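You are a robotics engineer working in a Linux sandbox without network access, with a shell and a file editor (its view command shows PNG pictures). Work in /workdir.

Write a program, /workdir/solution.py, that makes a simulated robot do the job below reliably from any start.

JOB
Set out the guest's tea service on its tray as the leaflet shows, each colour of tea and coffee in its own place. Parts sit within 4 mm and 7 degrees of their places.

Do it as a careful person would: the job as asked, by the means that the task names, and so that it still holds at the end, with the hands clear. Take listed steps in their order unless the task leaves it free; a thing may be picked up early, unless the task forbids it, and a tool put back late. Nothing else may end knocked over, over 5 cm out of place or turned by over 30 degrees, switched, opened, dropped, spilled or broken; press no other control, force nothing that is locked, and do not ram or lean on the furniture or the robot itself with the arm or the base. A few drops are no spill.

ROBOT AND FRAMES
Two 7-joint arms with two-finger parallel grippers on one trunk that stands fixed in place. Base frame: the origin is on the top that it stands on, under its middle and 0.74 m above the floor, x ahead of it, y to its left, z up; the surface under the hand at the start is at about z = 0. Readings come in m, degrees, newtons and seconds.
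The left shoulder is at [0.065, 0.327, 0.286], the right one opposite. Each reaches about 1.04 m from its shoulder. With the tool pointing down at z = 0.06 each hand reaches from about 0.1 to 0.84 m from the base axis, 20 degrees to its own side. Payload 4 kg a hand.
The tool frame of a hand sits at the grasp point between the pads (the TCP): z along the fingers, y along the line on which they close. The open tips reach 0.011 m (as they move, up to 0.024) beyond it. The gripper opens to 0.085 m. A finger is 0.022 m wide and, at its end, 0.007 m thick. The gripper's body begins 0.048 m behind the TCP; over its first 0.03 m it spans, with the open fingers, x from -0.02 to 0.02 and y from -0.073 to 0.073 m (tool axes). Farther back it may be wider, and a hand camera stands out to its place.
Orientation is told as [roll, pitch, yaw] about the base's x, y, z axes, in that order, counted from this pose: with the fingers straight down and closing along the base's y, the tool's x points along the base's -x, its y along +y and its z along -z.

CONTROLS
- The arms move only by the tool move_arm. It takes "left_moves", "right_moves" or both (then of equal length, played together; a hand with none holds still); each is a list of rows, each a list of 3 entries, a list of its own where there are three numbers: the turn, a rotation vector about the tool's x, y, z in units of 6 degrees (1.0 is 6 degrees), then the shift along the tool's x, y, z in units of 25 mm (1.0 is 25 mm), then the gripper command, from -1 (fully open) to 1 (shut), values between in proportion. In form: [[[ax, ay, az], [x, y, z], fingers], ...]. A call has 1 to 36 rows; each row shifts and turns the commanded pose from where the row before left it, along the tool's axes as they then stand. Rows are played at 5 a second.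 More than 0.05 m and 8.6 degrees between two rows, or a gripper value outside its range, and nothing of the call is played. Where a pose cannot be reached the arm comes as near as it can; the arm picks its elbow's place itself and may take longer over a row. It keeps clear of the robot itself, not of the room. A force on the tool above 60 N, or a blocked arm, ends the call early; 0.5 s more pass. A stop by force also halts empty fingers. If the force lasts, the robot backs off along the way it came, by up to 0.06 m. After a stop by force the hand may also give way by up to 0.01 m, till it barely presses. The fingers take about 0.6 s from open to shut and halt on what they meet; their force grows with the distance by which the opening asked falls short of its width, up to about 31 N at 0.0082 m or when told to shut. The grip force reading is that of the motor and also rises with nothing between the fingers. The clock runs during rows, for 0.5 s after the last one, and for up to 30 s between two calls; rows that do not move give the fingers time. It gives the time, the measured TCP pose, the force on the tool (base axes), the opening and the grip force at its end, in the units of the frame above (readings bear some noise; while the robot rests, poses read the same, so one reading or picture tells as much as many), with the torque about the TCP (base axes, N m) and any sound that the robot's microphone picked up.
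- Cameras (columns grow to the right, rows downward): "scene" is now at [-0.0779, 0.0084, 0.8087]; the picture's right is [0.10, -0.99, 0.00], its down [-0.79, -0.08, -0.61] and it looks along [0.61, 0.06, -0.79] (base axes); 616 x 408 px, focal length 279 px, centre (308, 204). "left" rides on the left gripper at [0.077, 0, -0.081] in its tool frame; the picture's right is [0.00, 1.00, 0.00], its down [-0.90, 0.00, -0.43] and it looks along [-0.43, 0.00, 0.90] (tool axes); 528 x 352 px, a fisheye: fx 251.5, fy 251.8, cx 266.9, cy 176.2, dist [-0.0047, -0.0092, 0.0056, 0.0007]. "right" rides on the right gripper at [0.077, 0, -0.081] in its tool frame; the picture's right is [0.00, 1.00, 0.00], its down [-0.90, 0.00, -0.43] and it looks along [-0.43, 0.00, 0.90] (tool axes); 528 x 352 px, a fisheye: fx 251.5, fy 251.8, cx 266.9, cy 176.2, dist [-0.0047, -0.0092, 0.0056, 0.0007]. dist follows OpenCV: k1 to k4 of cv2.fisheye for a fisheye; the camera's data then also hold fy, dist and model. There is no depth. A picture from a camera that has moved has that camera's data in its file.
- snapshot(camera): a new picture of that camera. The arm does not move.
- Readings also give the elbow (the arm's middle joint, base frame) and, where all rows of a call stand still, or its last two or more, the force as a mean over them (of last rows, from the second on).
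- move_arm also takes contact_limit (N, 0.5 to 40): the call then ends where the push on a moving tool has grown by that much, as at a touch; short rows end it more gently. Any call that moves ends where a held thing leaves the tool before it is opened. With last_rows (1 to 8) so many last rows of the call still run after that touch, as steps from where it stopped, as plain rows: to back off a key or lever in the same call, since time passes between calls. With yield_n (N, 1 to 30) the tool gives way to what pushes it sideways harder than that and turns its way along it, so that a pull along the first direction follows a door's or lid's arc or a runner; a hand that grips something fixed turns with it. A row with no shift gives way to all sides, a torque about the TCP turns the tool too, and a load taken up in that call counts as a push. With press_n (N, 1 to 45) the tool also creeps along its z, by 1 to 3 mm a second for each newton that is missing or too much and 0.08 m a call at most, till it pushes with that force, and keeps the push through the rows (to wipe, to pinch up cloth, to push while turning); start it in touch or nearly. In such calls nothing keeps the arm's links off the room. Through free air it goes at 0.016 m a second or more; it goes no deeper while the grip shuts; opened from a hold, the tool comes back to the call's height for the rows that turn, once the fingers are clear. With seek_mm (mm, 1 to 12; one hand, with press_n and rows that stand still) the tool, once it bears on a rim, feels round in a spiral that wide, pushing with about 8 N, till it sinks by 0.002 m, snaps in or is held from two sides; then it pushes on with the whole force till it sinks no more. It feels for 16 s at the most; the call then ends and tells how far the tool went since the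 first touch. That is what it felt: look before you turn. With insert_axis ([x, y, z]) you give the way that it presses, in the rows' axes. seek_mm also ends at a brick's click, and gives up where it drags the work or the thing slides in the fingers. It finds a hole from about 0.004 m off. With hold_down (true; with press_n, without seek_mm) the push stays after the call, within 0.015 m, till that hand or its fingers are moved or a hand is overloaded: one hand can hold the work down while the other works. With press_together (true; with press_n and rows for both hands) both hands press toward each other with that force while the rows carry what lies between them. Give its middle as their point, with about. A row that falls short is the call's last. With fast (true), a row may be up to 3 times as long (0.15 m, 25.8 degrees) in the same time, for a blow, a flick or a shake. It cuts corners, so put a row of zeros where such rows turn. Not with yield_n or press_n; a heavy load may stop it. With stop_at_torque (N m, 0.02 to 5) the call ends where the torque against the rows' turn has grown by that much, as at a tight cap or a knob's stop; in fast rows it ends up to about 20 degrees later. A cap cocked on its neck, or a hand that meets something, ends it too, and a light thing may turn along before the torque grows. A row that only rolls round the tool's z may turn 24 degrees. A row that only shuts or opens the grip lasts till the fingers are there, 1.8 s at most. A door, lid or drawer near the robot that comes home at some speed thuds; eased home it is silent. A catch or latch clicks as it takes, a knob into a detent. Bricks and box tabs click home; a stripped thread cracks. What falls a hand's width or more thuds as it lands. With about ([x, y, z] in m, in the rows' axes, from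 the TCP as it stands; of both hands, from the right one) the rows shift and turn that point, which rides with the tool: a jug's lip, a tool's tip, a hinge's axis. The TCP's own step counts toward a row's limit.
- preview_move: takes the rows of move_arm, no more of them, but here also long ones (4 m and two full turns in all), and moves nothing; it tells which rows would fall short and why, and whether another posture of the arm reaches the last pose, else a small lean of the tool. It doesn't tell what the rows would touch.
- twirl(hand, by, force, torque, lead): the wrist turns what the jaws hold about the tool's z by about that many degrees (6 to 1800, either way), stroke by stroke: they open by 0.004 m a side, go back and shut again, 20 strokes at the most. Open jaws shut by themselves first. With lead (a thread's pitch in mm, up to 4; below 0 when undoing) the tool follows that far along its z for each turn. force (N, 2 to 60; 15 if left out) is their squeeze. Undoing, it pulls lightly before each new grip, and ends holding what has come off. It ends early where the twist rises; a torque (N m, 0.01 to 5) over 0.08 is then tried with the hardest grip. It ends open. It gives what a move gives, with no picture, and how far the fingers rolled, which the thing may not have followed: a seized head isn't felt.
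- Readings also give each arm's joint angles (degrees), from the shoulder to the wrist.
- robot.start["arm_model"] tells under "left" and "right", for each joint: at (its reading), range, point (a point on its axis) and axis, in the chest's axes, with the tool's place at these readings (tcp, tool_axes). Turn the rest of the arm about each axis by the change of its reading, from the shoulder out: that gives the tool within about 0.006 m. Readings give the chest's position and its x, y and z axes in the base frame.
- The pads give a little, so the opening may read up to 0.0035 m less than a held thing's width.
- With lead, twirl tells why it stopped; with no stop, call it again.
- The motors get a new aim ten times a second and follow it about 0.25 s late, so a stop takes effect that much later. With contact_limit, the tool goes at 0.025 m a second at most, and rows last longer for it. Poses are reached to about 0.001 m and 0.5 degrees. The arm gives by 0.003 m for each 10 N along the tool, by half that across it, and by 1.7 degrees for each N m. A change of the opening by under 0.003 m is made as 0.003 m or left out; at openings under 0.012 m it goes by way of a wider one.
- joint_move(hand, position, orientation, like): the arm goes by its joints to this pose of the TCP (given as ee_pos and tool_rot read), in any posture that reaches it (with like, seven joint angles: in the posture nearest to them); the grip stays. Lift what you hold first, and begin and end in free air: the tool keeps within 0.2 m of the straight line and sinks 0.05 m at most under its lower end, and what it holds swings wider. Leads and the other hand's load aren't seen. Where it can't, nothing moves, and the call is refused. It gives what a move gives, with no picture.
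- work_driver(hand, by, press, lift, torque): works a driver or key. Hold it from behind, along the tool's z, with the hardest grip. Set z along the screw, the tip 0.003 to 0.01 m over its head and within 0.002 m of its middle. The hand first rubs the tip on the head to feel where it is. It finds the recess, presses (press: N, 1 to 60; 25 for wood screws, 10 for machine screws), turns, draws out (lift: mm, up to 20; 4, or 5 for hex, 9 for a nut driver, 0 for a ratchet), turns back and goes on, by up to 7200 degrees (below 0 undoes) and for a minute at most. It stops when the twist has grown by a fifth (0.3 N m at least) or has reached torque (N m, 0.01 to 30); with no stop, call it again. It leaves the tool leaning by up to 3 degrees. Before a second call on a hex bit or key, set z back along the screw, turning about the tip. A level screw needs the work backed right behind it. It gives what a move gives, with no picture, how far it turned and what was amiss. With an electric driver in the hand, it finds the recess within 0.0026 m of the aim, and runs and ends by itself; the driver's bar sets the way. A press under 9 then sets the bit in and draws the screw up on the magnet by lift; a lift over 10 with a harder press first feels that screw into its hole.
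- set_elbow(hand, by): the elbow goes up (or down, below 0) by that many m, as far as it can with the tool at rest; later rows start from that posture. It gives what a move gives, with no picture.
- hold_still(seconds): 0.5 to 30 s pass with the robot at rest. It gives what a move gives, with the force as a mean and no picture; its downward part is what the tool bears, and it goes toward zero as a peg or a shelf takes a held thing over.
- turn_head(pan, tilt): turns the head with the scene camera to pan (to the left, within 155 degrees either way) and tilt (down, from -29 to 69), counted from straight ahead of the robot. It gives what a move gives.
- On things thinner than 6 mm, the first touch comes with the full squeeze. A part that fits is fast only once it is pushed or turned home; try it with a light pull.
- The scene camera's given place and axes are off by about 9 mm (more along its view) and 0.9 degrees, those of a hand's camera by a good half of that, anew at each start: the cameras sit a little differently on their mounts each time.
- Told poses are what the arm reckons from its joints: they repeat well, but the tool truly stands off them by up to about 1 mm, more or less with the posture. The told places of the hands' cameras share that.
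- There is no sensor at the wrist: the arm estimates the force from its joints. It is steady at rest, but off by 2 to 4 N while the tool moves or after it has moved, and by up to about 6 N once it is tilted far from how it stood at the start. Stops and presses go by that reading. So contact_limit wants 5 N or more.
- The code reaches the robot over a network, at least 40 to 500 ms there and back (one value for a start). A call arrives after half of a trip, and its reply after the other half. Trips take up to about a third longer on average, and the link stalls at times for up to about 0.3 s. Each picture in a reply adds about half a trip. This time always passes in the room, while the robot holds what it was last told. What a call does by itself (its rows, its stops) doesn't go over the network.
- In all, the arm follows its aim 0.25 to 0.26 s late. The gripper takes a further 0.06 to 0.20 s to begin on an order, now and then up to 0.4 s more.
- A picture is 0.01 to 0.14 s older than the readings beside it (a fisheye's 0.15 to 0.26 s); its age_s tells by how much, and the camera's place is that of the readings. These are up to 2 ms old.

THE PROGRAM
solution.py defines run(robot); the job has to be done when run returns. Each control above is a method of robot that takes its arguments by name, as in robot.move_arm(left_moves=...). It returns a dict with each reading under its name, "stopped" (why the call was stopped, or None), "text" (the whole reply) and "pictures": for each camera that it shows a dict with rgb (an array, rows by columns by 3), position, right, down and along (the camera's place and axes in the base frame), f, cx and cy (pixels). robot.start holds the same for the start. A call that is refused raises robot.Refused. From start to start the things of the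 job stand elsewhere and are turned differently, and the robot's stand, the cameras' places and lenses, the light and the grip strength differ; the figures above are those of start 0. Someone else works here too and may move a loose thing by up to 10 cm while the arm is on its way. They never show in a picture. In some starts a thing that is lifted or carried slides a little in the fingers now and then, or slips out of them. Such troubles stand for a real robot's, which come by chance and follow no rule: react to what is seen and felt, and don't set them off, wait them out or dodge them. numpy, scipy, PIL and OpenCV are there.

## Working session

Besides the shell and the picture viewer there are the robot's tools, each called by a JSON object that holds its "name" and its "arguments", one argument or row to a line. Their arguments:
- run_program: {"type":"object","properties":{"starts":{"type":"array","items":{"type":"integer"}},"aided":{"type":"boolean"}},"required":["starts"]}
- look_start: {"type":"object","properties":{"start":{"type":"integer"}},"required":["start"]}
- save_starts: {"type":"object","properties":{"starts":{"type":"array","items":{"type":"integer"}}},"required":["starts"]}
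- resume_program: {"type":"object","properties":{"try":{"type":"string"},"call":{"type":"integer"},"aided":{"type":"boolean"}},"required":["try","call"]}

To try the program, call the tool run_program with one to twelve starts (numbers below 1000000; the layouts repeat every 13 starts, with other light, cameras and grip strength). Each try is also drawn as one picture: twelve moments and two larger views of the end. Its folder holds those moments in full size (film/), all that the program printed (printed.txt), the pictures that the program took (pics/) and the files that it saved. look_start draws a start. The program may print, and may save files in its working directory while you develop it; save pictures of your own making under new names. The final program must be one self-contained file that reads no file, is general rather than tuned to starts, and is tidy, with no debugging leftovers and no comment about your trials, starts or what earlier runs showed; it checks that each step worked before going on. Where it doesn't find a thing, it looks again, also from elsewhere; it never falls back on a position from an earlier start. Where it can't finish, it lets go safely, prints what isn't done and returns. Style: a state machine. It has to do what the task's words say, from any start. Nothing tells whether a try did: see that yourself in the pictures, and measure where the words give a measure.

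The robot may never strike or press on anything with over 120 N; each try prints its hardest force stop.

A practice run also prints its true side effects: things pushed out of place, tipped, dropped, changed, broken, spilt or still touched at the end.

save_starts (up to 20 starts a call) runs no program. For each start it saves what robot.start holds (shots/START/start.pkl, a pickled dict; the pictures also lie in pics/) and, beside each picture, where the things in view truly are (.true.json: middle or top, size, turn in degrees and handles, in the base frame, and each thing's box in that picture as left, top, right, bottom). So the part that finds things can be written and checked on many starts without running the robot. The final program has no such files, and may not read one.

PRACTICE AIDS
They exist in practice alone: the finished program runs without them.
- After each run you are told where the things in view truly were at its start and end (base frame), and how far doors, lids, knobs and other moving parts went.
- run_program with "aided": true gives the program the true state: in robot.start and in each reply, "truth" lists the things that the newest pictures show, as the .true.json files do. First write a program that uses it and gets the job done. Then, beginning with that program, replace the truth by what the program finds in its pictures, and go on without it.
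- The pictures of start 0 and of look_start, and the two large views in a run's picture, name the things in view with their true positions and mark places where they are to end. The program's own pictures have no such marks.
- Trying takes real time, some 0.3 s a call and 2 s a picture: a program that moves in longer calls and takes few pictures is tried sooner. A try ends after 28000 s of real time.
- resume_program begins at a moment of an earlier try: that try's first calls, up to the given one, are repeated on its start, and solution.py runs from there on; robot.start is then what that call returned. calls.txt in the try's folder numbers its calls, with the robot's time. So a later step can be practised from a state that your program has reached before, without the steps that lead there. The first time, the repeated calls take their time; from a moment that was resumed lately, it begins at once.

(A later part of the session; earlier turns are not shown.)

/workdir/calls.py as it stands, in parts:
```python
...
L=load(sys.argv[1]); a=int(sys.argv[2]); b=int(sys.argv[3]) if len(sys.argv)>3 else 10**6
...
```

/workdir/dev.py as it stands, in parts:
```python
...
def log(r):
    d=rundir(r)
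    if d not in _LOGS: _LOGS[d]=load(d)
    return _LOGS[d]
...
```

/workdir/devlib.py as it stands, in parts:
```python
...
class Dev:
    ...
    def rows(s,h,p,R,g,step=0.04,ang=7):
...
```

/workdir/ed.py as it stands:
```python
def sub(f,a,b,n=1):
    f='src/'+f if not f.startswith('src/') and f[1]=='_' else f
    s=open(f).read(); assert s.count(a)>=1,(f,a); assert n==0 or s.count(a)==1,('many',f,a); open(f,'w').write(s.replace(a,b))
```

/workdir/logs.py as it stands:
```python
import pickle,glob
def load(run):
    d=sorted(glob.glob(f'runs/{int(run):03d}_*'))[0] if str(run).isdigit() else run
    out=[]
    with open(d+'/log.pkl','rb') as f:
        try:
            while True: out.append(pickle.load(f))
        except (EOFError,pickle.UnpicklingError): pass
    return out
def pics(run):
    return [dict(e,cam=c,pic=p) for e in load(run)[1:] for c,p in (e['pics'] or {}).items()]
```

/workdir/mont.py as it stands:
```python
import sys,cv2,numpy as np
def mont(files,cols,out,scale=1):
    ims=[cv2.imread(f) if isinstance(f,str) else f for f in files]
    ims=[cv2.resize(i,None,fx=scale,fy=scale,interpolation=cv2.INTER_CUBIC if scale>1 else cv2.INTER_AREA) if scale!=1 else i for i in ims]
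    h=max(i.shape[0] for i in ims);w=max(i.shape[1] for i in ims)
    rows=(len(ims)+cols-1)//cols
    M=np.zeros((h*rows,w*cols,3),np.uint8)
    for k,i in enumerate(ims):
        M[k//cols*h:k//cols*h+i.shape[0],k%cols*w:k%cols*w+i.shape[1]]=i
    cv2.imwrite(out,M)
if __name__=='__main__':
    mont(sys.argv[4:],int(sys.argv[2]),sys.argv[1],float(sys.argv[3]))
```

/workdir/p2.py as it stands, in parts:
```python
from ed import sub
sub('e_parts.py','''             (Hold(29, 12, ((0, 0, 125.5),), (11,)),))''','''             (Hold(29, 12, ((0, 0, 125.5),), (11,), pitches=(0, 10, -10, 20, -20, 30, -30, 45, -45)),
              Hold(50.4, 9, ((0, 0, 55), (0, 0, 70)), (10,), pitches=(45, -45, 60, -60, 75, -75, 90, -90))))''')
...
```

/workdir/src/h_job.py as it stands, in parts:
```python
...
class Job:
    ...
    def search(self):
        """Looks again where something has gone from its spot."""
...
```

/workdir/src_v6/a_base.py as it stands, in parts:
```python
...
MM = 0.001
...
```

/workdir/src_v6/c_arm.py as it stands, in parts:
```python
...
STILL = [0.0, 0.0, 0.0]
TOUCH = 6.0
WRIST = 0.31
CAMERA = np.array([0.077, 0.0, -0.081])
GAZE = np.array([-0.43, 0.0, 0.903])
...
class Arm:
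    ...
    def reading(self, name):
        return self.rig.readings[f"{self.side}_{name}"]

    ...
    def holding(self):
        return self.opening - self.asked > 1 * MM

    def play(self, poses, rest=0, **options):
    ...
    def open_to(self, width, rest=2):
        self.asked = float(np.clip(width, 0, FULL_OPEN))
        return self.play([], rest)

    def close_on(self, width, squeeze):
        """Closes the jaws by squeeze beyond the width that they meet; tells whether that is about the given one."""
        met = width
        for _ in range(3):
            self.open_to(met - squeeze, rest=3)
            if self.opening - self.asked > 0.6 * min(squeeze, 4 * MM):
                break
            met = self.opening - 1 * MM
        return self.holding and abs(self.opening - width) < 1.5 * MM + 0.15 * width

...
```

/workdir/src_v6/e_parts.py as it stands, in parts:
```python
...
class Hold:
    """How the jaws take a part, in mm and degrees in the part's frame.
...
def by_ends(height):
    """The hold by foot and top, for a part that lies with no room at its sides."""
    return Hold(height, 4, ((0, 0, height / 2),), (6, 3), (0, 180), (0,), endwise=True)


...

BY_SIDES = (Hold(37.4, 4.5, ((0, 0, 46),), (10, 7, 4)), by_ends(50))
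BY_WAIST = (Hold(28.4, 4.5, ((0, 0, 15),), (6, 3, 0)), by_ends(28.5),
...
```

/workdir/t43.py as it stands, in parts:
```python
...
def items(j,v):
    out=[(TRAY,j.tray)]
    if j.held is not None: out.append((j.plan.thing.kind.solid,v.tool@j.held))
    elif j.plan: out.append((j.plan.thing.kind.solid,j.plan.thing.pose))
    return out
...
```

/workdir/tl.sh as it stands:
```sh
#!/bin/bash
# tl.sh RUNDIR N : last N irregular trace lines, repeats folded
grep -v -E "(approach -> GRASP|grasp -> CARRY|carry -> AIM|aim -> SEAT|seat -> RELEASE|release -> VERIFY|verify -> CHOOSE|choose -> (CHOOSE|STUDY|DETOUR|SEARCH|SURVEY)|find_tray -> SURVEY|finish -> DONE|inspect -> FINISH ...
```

```bash
cd /workdir && cat dev.py | head -60; cat calls.py; cat > t74.py <<'E'
import sys,glob,pickle,numpy as np,re
from collections import defaultdict
out=defaultdict(list)
for d in sorted(glob.glob('runs/02[2-9]*')):
    try: L=pickle.load(open(d+'/log.pkl','rb'))
    except Exception as e: continue
    if not L: continue
    print(d, len(L), L[0].keys()) if d.endswith('start67') else 0
E
python3 t74.py
```

```text
import pickle,sys,glob,os,json,time
exec(''.join(open(f).read() for f in sorted(glob.glob('src/*.py'))))
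from logs import pics,load
from mont import mont
from geo import gam,hit
np.set_printoptions(precision=4,suppress=True,linewidth=200)
def toolpose(s,h): return Pose(s[h+'_ee_pos'],Rotation.from_euler('xyz',s[h+'_tool_rot'],degrees=True).as_matrix()@DOWN)
exec(open('devser.py').read())
from types import SimpleNamespace as NS
def mkview(pic,st,h,mount=None,cast=np.zeros(2)):
    v=View(pic,NS(pose=toolpose(st,h),opening=st[h+'_opening'],cast=cast,mount=mount or _NOM,calibrated=mount is not None)); v.picture=pic; v.hand=h; return v
def mk(e,M=None):
    v=mkview(e['pic'],e['st'],e['cam'],M and Pose(*M[e['cam']])); v.tag=e['tag']; v.n=e['n']; return v
SURV=['runs/013_start1']+sorted(glob.glob('runs/014_*'))
def survey(d):
    "views, tray, truth of a survey run"
    P=[p for p in pics(d) if p['call']=='snapshot']
    T={}
    for e in load(d)[1:]:
        for t in e['st'].get('truth') or []: T[(t['name'],tuple(t['centre']))]=t
    c=d+'/cal2.pkl'
    if not os.path.exists(c):
        t=[t for t in T.values() if t['name']=='tea tray'][0]; M={}; TR={}
        for h in('right','left'):
            V=[mk(p) for p in P if p['cam']==h]; m,f=calibrate(V,_NOM,level(*t["centre"][:2],0,t["yaw"]-90),False); M[h]=(m.p,m.R); TR[h]=(f.pose.p,f.pose.R)
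            print(d,h,round(f.support,2),((f.pose.p[:2]-t['centre'][:2])/MM).round(1),round(f.pose.yaw,2),m.p/MM)
        pickle.dump((M,TR),open(c,'wb'))
    M,TR=pickle.load(open(c,'rb'))
    V=[mk(p,M) for p in P]; tray=Pose(*TR['left'])
    for h in M:
        c=colour_cast([v for v in V if v.hand==h and v.tag=='cal'],tray)
        for v in V:
            if v.hand==h: v.cast=c
    return V,tray,list(T.values())
def draw(v,items,scale=2,g=.7):
    I=cv2.resize(gam(v.picture['rgb'][:,:,::-1],g),None,fx=scale,fy=scale,interpolation=cv2.INTER_CUBIC)
    for S,P,*name in items:
        p,_=visible_outline(S,P,v)
        for q in (v.project(P(S.middle))[None] if 0 else v.project(p)): cv2.circle(I,tuple(((q+.5)*scale-.5).round().astype(int).tolist()),1,(0,0,255),-1)
        if name and len(p): cv2.putText(I,name[0],tuple((v.project(p).max(0)*scale).astype(int).tolist()),0,.4,(0,0,0))
    return I
def crop(v,S,P,size=200,dots=True):
    p,t=S.outline(P.inverse(v.eye)); px=v.project(P(p)); c=(px.min(0)+px.max(0))/2; h=(px.max(0)-px.min(0)).max()*.75; s=size/2/h
    im=cv2.warpAffine(gam(v.picture['rgb'][:,:,::-1]),np.array([[s,0,size/2-c[0]*s],[0,s,size/2-c[1]*s]]),(size,size),flags=cv2.INTER_CUBIC)
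    if dots:
        for q in (px-c)*s+size/2: cv2.circle(im,tuple(int(round(a)) for a in q),1,(0,0,255),-1)
    return im
def rundir(r): return sorted(glob.glob(f'runs/{int(r):03d}_*'))[0] if str(r).isdigit() else ('runs/'+r if not r.startswith('runs/') else r)
_LOGS={}
def log(r):
    d=rundir(r)
    if d not in _LOGS: _LOGS[d]=load(d)
    return _LOGS[d]
def states(r,name=''): return [(int(os.path.basename(f)[:4]),os.path.basename(f)[5:-4],f) for f in sorted(glob.glob(rundir(r)+f'/state/*{name}.pkl'))]
def jobat(r,path):
    L=log(r); n=int(os.path.basename(path)[:4])
    class Rb: start=dict(L[0]['start'])
    if 'arm_model' not in Rb.start: Rb.start['arm_model']=load(16)[0]['start']['arm_model']
    j=_restore(Job(Rb),path)
    if j.table and not j.bystanders and int(rundir(r)[5:8])<20: j.bystanders=[Thing(k,j.tray@P) for k,P in zip(BYSTANDERS,(level(-.016,-.547,0),level(.162,-.501,0,95),level(.162,-.595,0)))]
import sys,re
from logs import *
L=load(sys.argv[1]); a=int(sys.argv[2]); b=int(sys.argv[3]) if len(sys.argv)>3 else 10**6
for e in L[1:]:
    if a<=e['n']<=b:
        kw=e['kw']; h=kw.get('hand') or kw.get('camera') or('left' if 'left_moves' in kw else 'right'); s=e['st']
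        if e['call']=='snapshot': print(e['n'],'snap',h,e['tag']); continue
        if h=='scene': continue
        extra=[l for l in e['text'].split('\n') if not re.match(r'(clock|left_|right_|chest|head pan|.*joints allow)',l)]
        print(e['n'],e['call'][:5],h[0],len(kw.get(h+'_moves',[])),{k:v for k,v in kw.items() if k not in(h+'_moves','hand','position','orientation','like')} or '',s['clock'],s[h+'_ee_pos'],s[h+'_tool_rot'],'o',s[h+'_opening'],s[h+'_gripper_force'],'F',s[h+'_contact_force'],[round(q) for q in s[h+'_joint angles']] if len(sys.argv)>4 else '',e['stopped'] or '',' '.join(extra)[:300])Traceback (most recent call last):
  File "/workdir/t74.py", line 8, in <module>
    print(d, len(L), L[0].keys()) if d.endswith('start67') else 0
                     ~^^^
KeyError: 0
```

```bash
cd /workdir && cat logs.py; cat > t74.py <<'E'
import sys,glob,pickle,numpy as np,re,gc
from logs import load
from collections import defaultdict
out=defaultdict(list); sounds=[]
for d in sorted(glob.glob('runs/02[2-9]*')):
    try: L=load(d)
    except Exception as e: continue
    tag=''; seq=None
    for e in L[1:]:
        m=re.search(r'heard: [^\n]*',e.get('text',''))
        if m: sounds.append((d[5:],e['n'],e.get('tag'),m.group(0)))
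        kw=e['kw']
        if e['call']!='move_arm': continue
        h='left' if 'left_moves' in kw else 'right'; rows=kw[h+'_moves']; s=e['st']
        still=all(not any(r[0]) and not any(r[1]) for r in rows)
        t=e.get('tag') or ''
        if still and t.startswith('grasp') and s[h+'_gripper_force']>1:
            asked=(1-rows[-1][2])/2*85.2
            out[t[6:]].append((d[5:],e['n'],round(asked,1),round(s[h+'_opening']*1000,1),s[h+'_gripper_force']))
    del L; gc.collect()
pickle.dump((dict(out),sounds),open('closings.pkl','wb'))
for k,v in out.items():
    a=np.array([x[2:] for x in v]); two=[(x,y) for x,y in zip(v,v[1:]) if x[0]==y[0] and y[1]==x[1]+1]
    print(k,len(v),'asked',np.percentile(a[:,0],[5,50,95]).round(1),'open',np.percentile(a[:,1],[0,5,50,95]).round(1),'F',np.percentile(a[:,2],[0,5,50,95,100]).round(1),'second closings',len(two))
    for x,y in two[:6]: print('    ',x,y[2:])
from collections import Counter
print(Counter(s[3] for s in sounds))
print([s for s in sounds if 'crack' in s[3]])
E
python3 t74.py
```

```text
import pickle,glob
def load(run):
    d=sorted(glob.glob(f'runs/{int(run):03d}_*'))[0] if str(run).isdigit() else run
    out=[]
    with open(d+'/log.pkl','rb') as f:
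        try:
            while True: out.append(pickle.load(f))
        except (EOFError,pickle.UnpicklingError): pass
    return out
def pics(run):
    return [dict(e,cam=c,pic=p) for e in load(run)[1:] for c,p in (e['pics'] or {}).items()]
lower divider 78 asked [0.  0.  4.2] open [2.7 2.7 2.8 7.3] F [15.4 17.4 27.6 39.9 40.1] second closings 0
upper divider 73 asked [ 0.  0. 36.] open [ 2.7  2.7  2.8 39.9] F [15.1 16.6 26.4 39.5 39.9] second closings 0
breakfast tea 74 asked [32.9 32.9 32.9] open [35.6 37.1 37.2 37.6] F [ 8.4  9.6 14.8 18.2 19.3] second closings 0
mint tea 64 asked [32.9 32.9 32.9] open [35.6 36.8 37.2 37.6] F [ 9.1  9.6 14.5 18.4 22.4] second closings 0
camomile tea 62 asked [32.9 32.9 32.9] open [32.5 36.7 37.2 37.6] F [ 9.3  9.6 14.2 18.2 21.5] second closings 1
     ('029_start67', 132, 32.9, 35.1, 14.0) (29.6, 32.5, 14.7)
berry tea 67 asked [32.9 32.9 32.9] open [35.7 36.6 36.8 37.2] F [ 7.6  8.1 12.4 15.9 20.6] second closings 0
milk pot 121 asked [32.4 32.4 32.4] open [35.9 36.  36.5 36.8] F [ 4.9 16.6 18.7 21.2 21.6] second closings 0
teal capsule 113 asked [23.9 23.9 23.9] open [27.1 27.2 27.8 28.1] F [ 5.3  6.3 18.2 20.6 21.6] second closings 0
gold capsule 124 asked [23.9 23.9 23.9] open [18.5 27.2 27.7 28.4] F [ 1.3 16.  18.4 21.3 33.5] second closings 0
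water bottle 106 asked [17. 17. 17.] open [28.3 28.4 28.8 28.9] F [19.6 21.5 32.2 44.5 45.3] second closings 0
welcome card 60 asked [ 0.  0. 56.] open [ 3.8  3.9  4.  60. ] F [16.7 18.1 27.7 40.3 41. ] second closings 0
saucer 108 asked [25. 25. 25.] open [28.7 32.8 33.2 34.1] F [15.6 18.  27.4 41.  43.5] second closings 0
cup 117 asked [47. 47. 47.] open [54.8 55.9 56.1 57.3] F [16.4 17.8 26.4 41.2 44.7] second closings 0
Counter({'heard: thud': 6, 'heard: crash': 1, 'heard: crack': 1})
[('029_start67', 133, 'grasp:camomile tea', 'heard: crack')]
```

```bash
cd /workdir && cat > t75.py <<'E'
import pickle,numpy as np
out,s=pickle.load(open('closings.pkl','rb'))
runs=sorted({x[0] for x in out['lower divider']})
for r in runs:
    fm=[x[4] for x in out['lower divider'] if x[0]==r and x[2]==0]
    c=[(x[3],x[4]) for k in('breakfast tea','mint tea','camomile tea','berry tea') for x in out[k] if x[0]==r and x[2]==32.9]
    if c and fm: print(r,fm[0],' '.join(f'{a}/{b}' for a,b in c[:6]))
E
python3 t75.py | sort -k2 -n | awk 'NR%2==0 || NR>50'; grep -n "holding" src/*.py
```

```text
029_start73 16.3 37.4/9.6 37.4/10.0 37.4/10.0 37.4/9.7 37.1/10.1
024_start62 17.2 37.2/10.7 37.2/10.3 37.2/9.7 36.8/9.4
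025_start56 17.4 37.2/10.4 37.6/10.2 37.2/10.0 37.2/10.3 37.2/8.3
026_start56 17.5 37.2/10.3 37.2/10.6 37.2/10.2 37.2/10.0 37.2/10.2 37.2/7.8
026_start62 17.6 37.2/10.1 37.2/9.7 37.2/10.3 36.8/9.7 36.8/10.2
029_start65 18.5 37.2/10.8 37.2/10.7 37.2/12.6 36.8/10.9
023_start39 19.3 37.2/11.5 37.2/11.4 37.2/10.5 36.8/9.4
023_start50 19.9 37.6/11.9 37.2/11.5 37.2/12.5 37.2/9.4
024_start58 20.5 37.4/9.7 37.4/9.6 37.4/9.7 36.6/9.1
026_start58 20.7 37.4/10.0 37.4/9.3 37.4/9.3 37.4/9.9 37.7/9.6 37.4/9.6
029_start75 22.8 37.2/10.6 37.6/10.6 37.2/10.2 37.2/10.2
026_start52 23.1 37.2/17.6 37.2/16.5 37.2/16.6 37.2/17.9 37.2/16.9 37.2/17.4
028_start52 23.6 37.2/17.0 37.2/17.5 37.2/17.2 36.7/15.9
023_start47 25.3 37.2/18.4 36.7/17.3 36.7/16.8 36.7/15.2
024_start63 26.7 37.2/18.2 37.2/19.2 37.2/16.3 36.7/15.5
024_start60 28.0 37.2/12.2 37.2/12.3 37.2/12.6 36.9/12.5
028_start60 28.6 37.2/12.2 37.2/12.7 37.2/11.7 37.2/12.5 36.9/12.0
027_start57 28.9 37.2/15.5
026_start57 29.4 37.2/15.2 37.2/15.4 37.2/15.6 36.8/12.3 36.8/12.5
024_start59 30.1 37.3/15.6 37.3/16.4 37.3/16.2 36.7/13.2
029_start74 33.1 37.2/14.4 37.2/17.3 37.2/17.3 36.7/13.6
022_start33 33.7 37.2/18.3 37.2/18.3 37.2/18.2 36.8/14.4
022_start28 34.1 35.6/14.6 35.6/14.5 35.6/10.4 36.0/15.5
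024_start61 36.9 37.4/15.4 37.4/15.5 37.4/15.8 36.6/15.6
022_start30 37.1 36.3/17.4 36.3/16.6 37.2/19.6 36.9/15.7
023_start44 37.1 37.2/15.8 37.2/15.7 37.2/16.2 36.7/14.9
026_start61 37.2 37.4/15.6 37.4/15.8 37.4/15.8
023_start48 37.5 37.2/19.3 37.2/22.4 36.7/21.5 36.3/20.6
023_start41 38.8 37.2/16.9 37.2/16.7 37.2/15.9 36.8/15.6
024_start54 39.7 37.1/17.0 37.1/16.6 37.1/16.4 36.7/16.3
026_start54 39.8 37.1/17.0 37.1/16.8 37.1/16.5 36.7/15.8 36.7/14.2
025_start54 39.9 37.1/16.4 37.1/17.1 37.1/16.7 37.1/16.8 36.7/13.3
028_start54 40.0 37.1/15.8 37.1/17.1 37.1/16.6 37.1/16.6 37.1/16.6 36.7/13.5
029_start67 40.0 35.7/13.5 36.0/16.4 35.1/14.0 35.7/13.9
src/c_arm.py:140:    def holding(self):
src/c_arm.py:259:        return self.holding and abs(self.opening - width) < 1.5 * MM + 0.15 * width
src/h_job.py:456:        if not arm.holding:
src/h_job.py:510:        if short < plan.leeway or not arm.holding:
src/h_job.py:557:        while arm.holding and arm.pose.p[2] > 0 and arm.feel(arm.aimed.p - EZ * 0.05, 2 * MM) < 2 * MM:
src/h_job.py:574:        if self.arm.holding and self.may_try((self.plan.thing, "put back"), 2):
```

```bash
cd /workdir && cat > t76.py <<'E'
import sys,glob,pickle,numpy as np,re,gc
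from logs import load
from collections import Counter
C=Counter(); ex={}
for d in sorted(glob.glob('runs/02[4-9]*')):
    try: L=load(d)
    except Exception as e: continue
    for e in L[1:]:
        kw=e['kw']
        if e['call']!='move_arm' or not e.get('st'): continue
        h='left' if 'left_moves' in kw else 'right'; rows=kw[h+'_moves']; s=e['st']
        asked=(1-rows[-1][2])/2*85.2; o=s[h+'_opening']*1000; F=s[h+'_gripper_force']
        key=(o-asked>1,F>2.5,asked<.1,(e.get('tag') or '').split(':')[0])
        if key[0]!=key[1]:
            C[key]+=1; ex.setdefault(key,[]).append((d[5:],e['n'],round(asked,1),round(o,1),F))
    del L; gc.collect()
for k,v in C.items(): print(k,v,ex[k][:4])
out,s=pickle.load(open('closings.pkl','rb'))
for k in('milk pot','teal capsule','gold capsule'): print(k,[x for x in out[k] if x[4]<14][:14])
E
python3 t76.py
```

```text
(True, False, False, 'recover') 30 [('025_start60', 109, 51.4, 52.5, 0.1), ('025_start60', 110, 51.4, 52.5, 0.1), ('025_start60', 826, 70.0, 71.2, 0.1), ('025_start60', 827, 70.0, 71.2, 0.0)]
(True, False, False, 'search') 9 [('025_start63', 585, 48.0, 49.3, 0.1), ('025_start63', 660, 70.0, 71.3, 0.1), ('026_start57', 210, 50.4, 51.6, 0.1), ('027_start52', 54, 17.0, 18.1, 0.1)]
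(False, True, True, 'carry') 2 [('026_start53', 79, 0.0, 0.0, 31.2), ('028_start52', 383, 0.0, 0.0, 20.7)]
(True, False, True, 'carry') 2 [('027_start53', 82, 0.0, 3.6, 0.0), ('029_start66', 49, 0.0, 3.5, 0.1)]
(True, False, False, 'carry') 1 [('029_start74', 461, 25.0, 30.5, 2.3)]
milk pot [('029_start73', 227, 32.4, 36.0, 4.9)]
teal capsule [('022_start32', 236, 23.9, 27.6, 6.3), ('022_start32', 287, 23.9, 27.3, 5.5), ('024_start62', 250, 23.9, 27.2, 5.3), ('026_start62', 317, 23.9, 27.6, 6.1), ('029_start66', 438, 23.9, 27.2, 5.7), ('029_start73', 291, 23.9, 27.6, 6.0), ('029_start76', 245, 23.9, 27.6, 6.3)]
gold capsule [('023_start48', 274, 18.0, 18.5, 1.3), ('025_start56', 462, 23.9, 27.2, 5.7), ('026_start62', 380, 23.9, 27.6, 7.1), ('029_start76', 266, 23.9, 27.6, 6.1)]
```

```bash
cd /workdir && python3 - <<'E'
from ed import sub
sub('c_arm.py','''        return self.opening - self.asked > 1 * MM
''','''        return self.reading("gripper_force") > 2.5 and self.opening > 1 * MM
''')
sub('c_arm.py','''        """Closes the jaws by squeeze beyond the width that they meet; tells whether that is about the given one."""
        met = width
        for _ in range(3):
            self.open_to(met - squeeze, rest=3)
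            if self.opening - self.asked > 0.6 * min(squeeze, 4 * MM):
                break
            met = self.opening - 1 * MM
''','''        """Closes the jaws by squeeze beyond a width, and on until they grip; tells whether they have met that width."""
        for step in range(4):
            self.open_to(width - squeeze - step * 3.2 * MM, rest=3)
            if self.reading("gripper_force") > GRIP:
                break
''')
sub('c_arm.py','TOUCH = 6.0\n','TOUCH = 6.0\nGRIP = 6.5\n')
sub('e_parts.py','Hold(height, 4, ','Hold(height, 3, ')
sub('e_parts.py','Hold(37.4, 4.5,','Hold(37.2, 3,')
E
./tl.sh 029_start73 22; ls runs/029_start73/film
```

```text
216-216 choose -> APPROACH milk pot left cost 0.2 at [0.42 0.89 0.013] tilt 0 lean 0,0;238-238 choose -> APPROACH milk pot left cost 3.4 at [0.616 0.82 0.022] tilt 0 lean 10,10;259-259 choose -> APPROACH teal capsule left cost 0.5 at [0.656 0.67 0.023] tilt 0 lean 0,0;280-280 choose -> APPROACH teal capsule left cost 5.6 at [0.693 0.894 0.014] tilt 0 lean 30,30;302-302 choose -> APPROACH gold capsule left cost 0.5 at [0.616 0.748 0.023] tilt 0 lean 0,0;323-333 S;333-333 D;354-365 S;365-365 choose -> APPROACH gold capsule left cost 1.2 at [0.661 0.726 0.023] tilt 0 lean 10,10;385-385 choose -> APPROACH water bottle left cost 0.0 at [0.516 0.208 0.075] tilt 0 lean 0,0;406-406 choose -> APPROACH water bottle left cost 0.0 at [0.409 0.187 0.075] tilt 0 lean 0,0;427-427 choose -> APPROACH welcome card left cost 0.2 at [0.596 0.202 0.052] tilt 0 lean 0,0;448-448 choose -> APPROACH saucer left cost 1.2 at [0.453 0.087 0.019] tilt 0 lean 0,0;471-471 choose -> APPROACH saucer left cost 1.2 at [0.578 0.085 0.019] tilt 0 lean 0,0;484-486 carry -> TROUBLE the left hand fell short: stopped in row 18 (left hand): the held thing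 left the tool; the commanded pose is now the measured one;488-496 search -> CHOOSE [];496-506 S;506-506 detour -> CHOOSE;506-516 S;516-516 detour -> CHOOSE;516-526 S;526-526 detour -> FINISH;
carry: the left hand fell short: stopped in row 5 (left hand): the held thing left the tool; the commanded pose is now the measured one
carry: the left hand fell short: stopped in row 18 (left hand): the held thing left the tool; the commanded pose is now the measured one
No way was found to move the saucer.
real s 1642 cpu 148 calls 527 clock 1181.1
00_0s.png
01_50s.png
02_76s.png
03_146s.png
04_183s.png
05_263s.png
06_352s.png
07_509s.png
08_632s.png
09_873s.png
10_1024s.png
11_1181s.png
```

View /workdir/runs/029_start73/film.png

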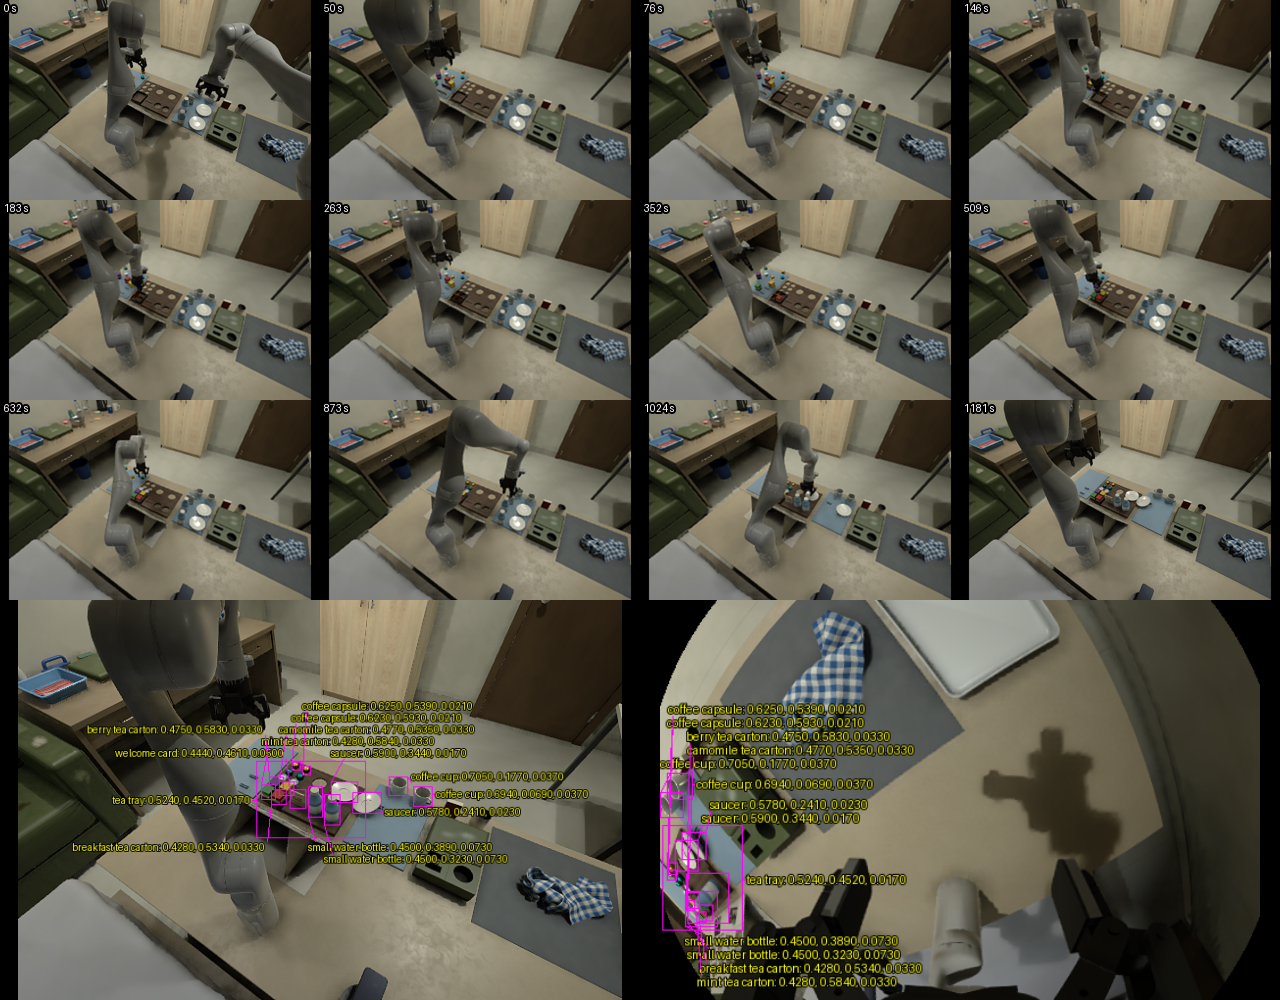

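```bash
cd /workdir && cat t63.py t67.py; python3 calls.py runs/029_start73 496 506 | grep snap; python3 calls.py runs/029_start73 478 488 | cut -c1-200; ./tl.sh 029_start73 100 | tr ';' '\n' | grep -i -B2 -A6 trouble | head -30
```

```text
# t63.py RUN:n:x,y[,z][:half_mm] ... : plain crops around a point, with beliefs drawn
from dev import *
ims=[]
for arg in sys.argv[1:]:
    r,ns,p,*h=arg.split(':'); p=np.r_[[float(a) for a in p.split(',')],.025][:3]; half=float(h[0])*MM if h else .06
    for n in map(int,ns.split(',')):
        S=states(r); j=jobat(r,[s for s in S if s[0]<n][-1][2]); v=viewat(r,n,j)
        c=v.project(p); h_=np.linalg.norm(v.project(p+v.axes[0]*half)-c); size=380; s=size/2/h_
        im=cv2.warpAffine(gam(v.picture['rgb'][:,:,::-1]),np.array([[s,0,size/2-c[0]*s],[0,s,size/2-c[1]*s]]),(size,size),flags=cv2.INTER_CUBIC)
        for t in j.things():
            if np.linalg.norm(t.middle-p)<half*1.5:
                for q in (v.project(visible_outline(*t.shape,v)[0])-c)*s+size/2: cv2.circle(im,tuple(int(round(a)) for a in q),1,(0,0,255),-1)
        cv2.putText(im,f'{r[-2:]}:{n}',(5,20),0,.7,(0,0,255),2); ims.append(im)
    print(r,n,[(t['name'],t['centre'],t.get('yaw'),t.get('tilt')) for t in log(r)[n]['st'].get('truth') or [] if np.linalg.norm(t['centre']-p)<half])
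while len(ims)%4: ims.append(ims[0]*0)
cv2.imwrite('v/a.png',np.vstack([np.hstack(ims[i:i+4]) for i in range(0,len(ims),4)]))
from dev import *
def prep(arg):
    r,name,n=arg.split(':'); a,b,f,l=[s for s in spans(r,name) if s[0]==int(n)][0]
    j=jobat(r,f); V=[viewat(r,n,j) for n in snaps(r,a,b)]; j.look_at=lambda *a:V; j.use=lambda a:None
    getattr(j,name)()
    if name=='search': j.subject=j.loose[-1]; j.study()
    return j,j.subject
def why(j,t,goals):
    ob=j.obstacles(but=t); starts=[t.pose@T for T in t.kind.turns]
    print(t.kind.name,t.middle,t.pose.R[:,2],t.pose.R[:,1])
    for c,h,g in grips(t.kind):
        lp=min(lean_cost(s.R@g.R) for s in starts); lg=min(lean_cost(s.R@g.R) for s in goals)
        if lp+lg<np.inf:
            for a in j.arms[1:]:
                print(h.width,(g.p/MM).round(),g.R[:,2].round(2),g.R[:,0].round(2),'lean',round(lp,1),round(lg,1),'picks',[round(s.cost,1) for s in stances_at(a,starts,g,h,ob,PICK_GAPS)][:3],'puts',[round(s.cost,1) for s in stances_at(a,goals,g,h,ob,RELEASE_GAPS)][:3],
                  'reach',[round(reach_cost(a,s@g,ob)[0],1) for s in (starts+goals) if lean_cost(s.R@g.R)<99][:5])
if __name__=='__main__':
    j,t=prep('026_start53:search:81'); why(j,t,on_end(UPPER,j.tray))
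    j,t=prep('026_start56:study:460'); sp=j.spots(t); print(sp); print([(c[1][0].p,round(c[3],1)) for c in j.layovers(t,sp,0)]); why(j,t,lying_on(sp[:1],t.kind))
496 snap left search:saucer
498 snap left study
500 snap left study
502 snap left study
504 snap left study
506 snap left study
478 move_ l 3  1038.2 [0.5869, 0.1189, 0.0872] [0.1, 0.0, 165.0] o 0.0483 0.1 F [-0.9, 0.8, 0.4]   
479 move_ l 2  1039.2 [0.5871, 0.1182, 0.0819] [0.0, -0.1, 164.9] o 0.0483 0.0 F [-0.1, 0.4, -0.3]   
480 move_ l 11 {'contact_limit': 6.0} 1042.1 [0.587, 0.1186, 0.045] [0.0, -0.1, 164.9] o 0.0483 0.1 F [-1.0, 1.7, 1.4]   
481 snap left grasp:saucer
482 move_ l 10 {'contact_limit': 5.0} 1045.0 [0.5876, 0.1186, 0.0391] [0.1, 0.0, 164.9] o 0.0483 0.9 F [-1.0, 2.1, 2.9]   
483 move_ l 2  1046.1 [0.5875, 0.1184, 0.0397] [0.0, -0.1, 164.9] o 0.0483 0.0 F [-1.3, 2.1, 1.0]   
484 move_ l 3  1047.7 [0.5873, 0.1184, 0.0412] [0.1, 0.0, 164.9] o 0.0333 20.1 F [-0.6, 1.0, 1.5]   
485 move_ l 4  1049.2 [0.5868, 0.1187, 0.0517] [0.0, 0.1, 164.9] o 0.0333 20.5 F [-0.6, 0.4, -1.5]   
486 move_ l 33  1053.4 [0.58, 0.2894, 0.0837] [0.0, -0.1, -173.8] o 0.0224 0.2 F [-1.1, 0.0, -1.4]  stopped in row 18 (left hand): the held thing left the tool; the commanded pose is now the measured 
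487 move_ l 3  1054.8 [0.58, 0.2898, 0.0837] [0.0, 0.0, -173.8] o 0.0483 0.0 F [-1.4, -0.3, -0.3]   
488 move_ l 7  1056.9 [0.5798, 0.2896, 0.1538] [0.0, 0.0, -173.8] o 0.0483 0.0 F [-0.8, 0.8, -0.6]   
58-58 choose -> APPROACH upper divider left cost 0.3 at [0.483 0.707 0.029] tilt 0 lean 0,0
79-79 choose -> APPROACH breakfast tea left cost 0.3 at [0.551 0.748 0.034] tilt 0 lean 0,0
90-92 carry -> TROUBLE the left hand fell short: stopped in row 5 (left hand): the held thing left the tool
 the commanded pose is now the measured one
94-101 search -> CHOOSE []
101-111 S
111-111 choose -> APPROACH breakfast tea left cost 0.5 at [0.551 0.748 0.034] tilt 0 lean 0,0
131-131 choose -> APPROACH mint tea left cost 0.2 at [0.468 0.82 0.034] tilt 0 lean 0,0
131-137 A!
--
448-448 choose -> APPROACH saucer left cost 1.2 at [0.453 0.087 0.019] tilt 0 lean 0,0
471-471 choose -> APPROACH saucer left cost 1.2 at [0.578 0.085 0.019] tilt 0 lean 0,0
484-486 carry -> TROUBLE the left hand fell short: stopped in row 18 (left hand): the held thing left the tool
 the commanded pose is now the measured one
488-496 search -> CHOOSE []
496-506 S
506-506 detour -> CHOOSE
506-516 S
516-516 detour -> CHOOSE
```

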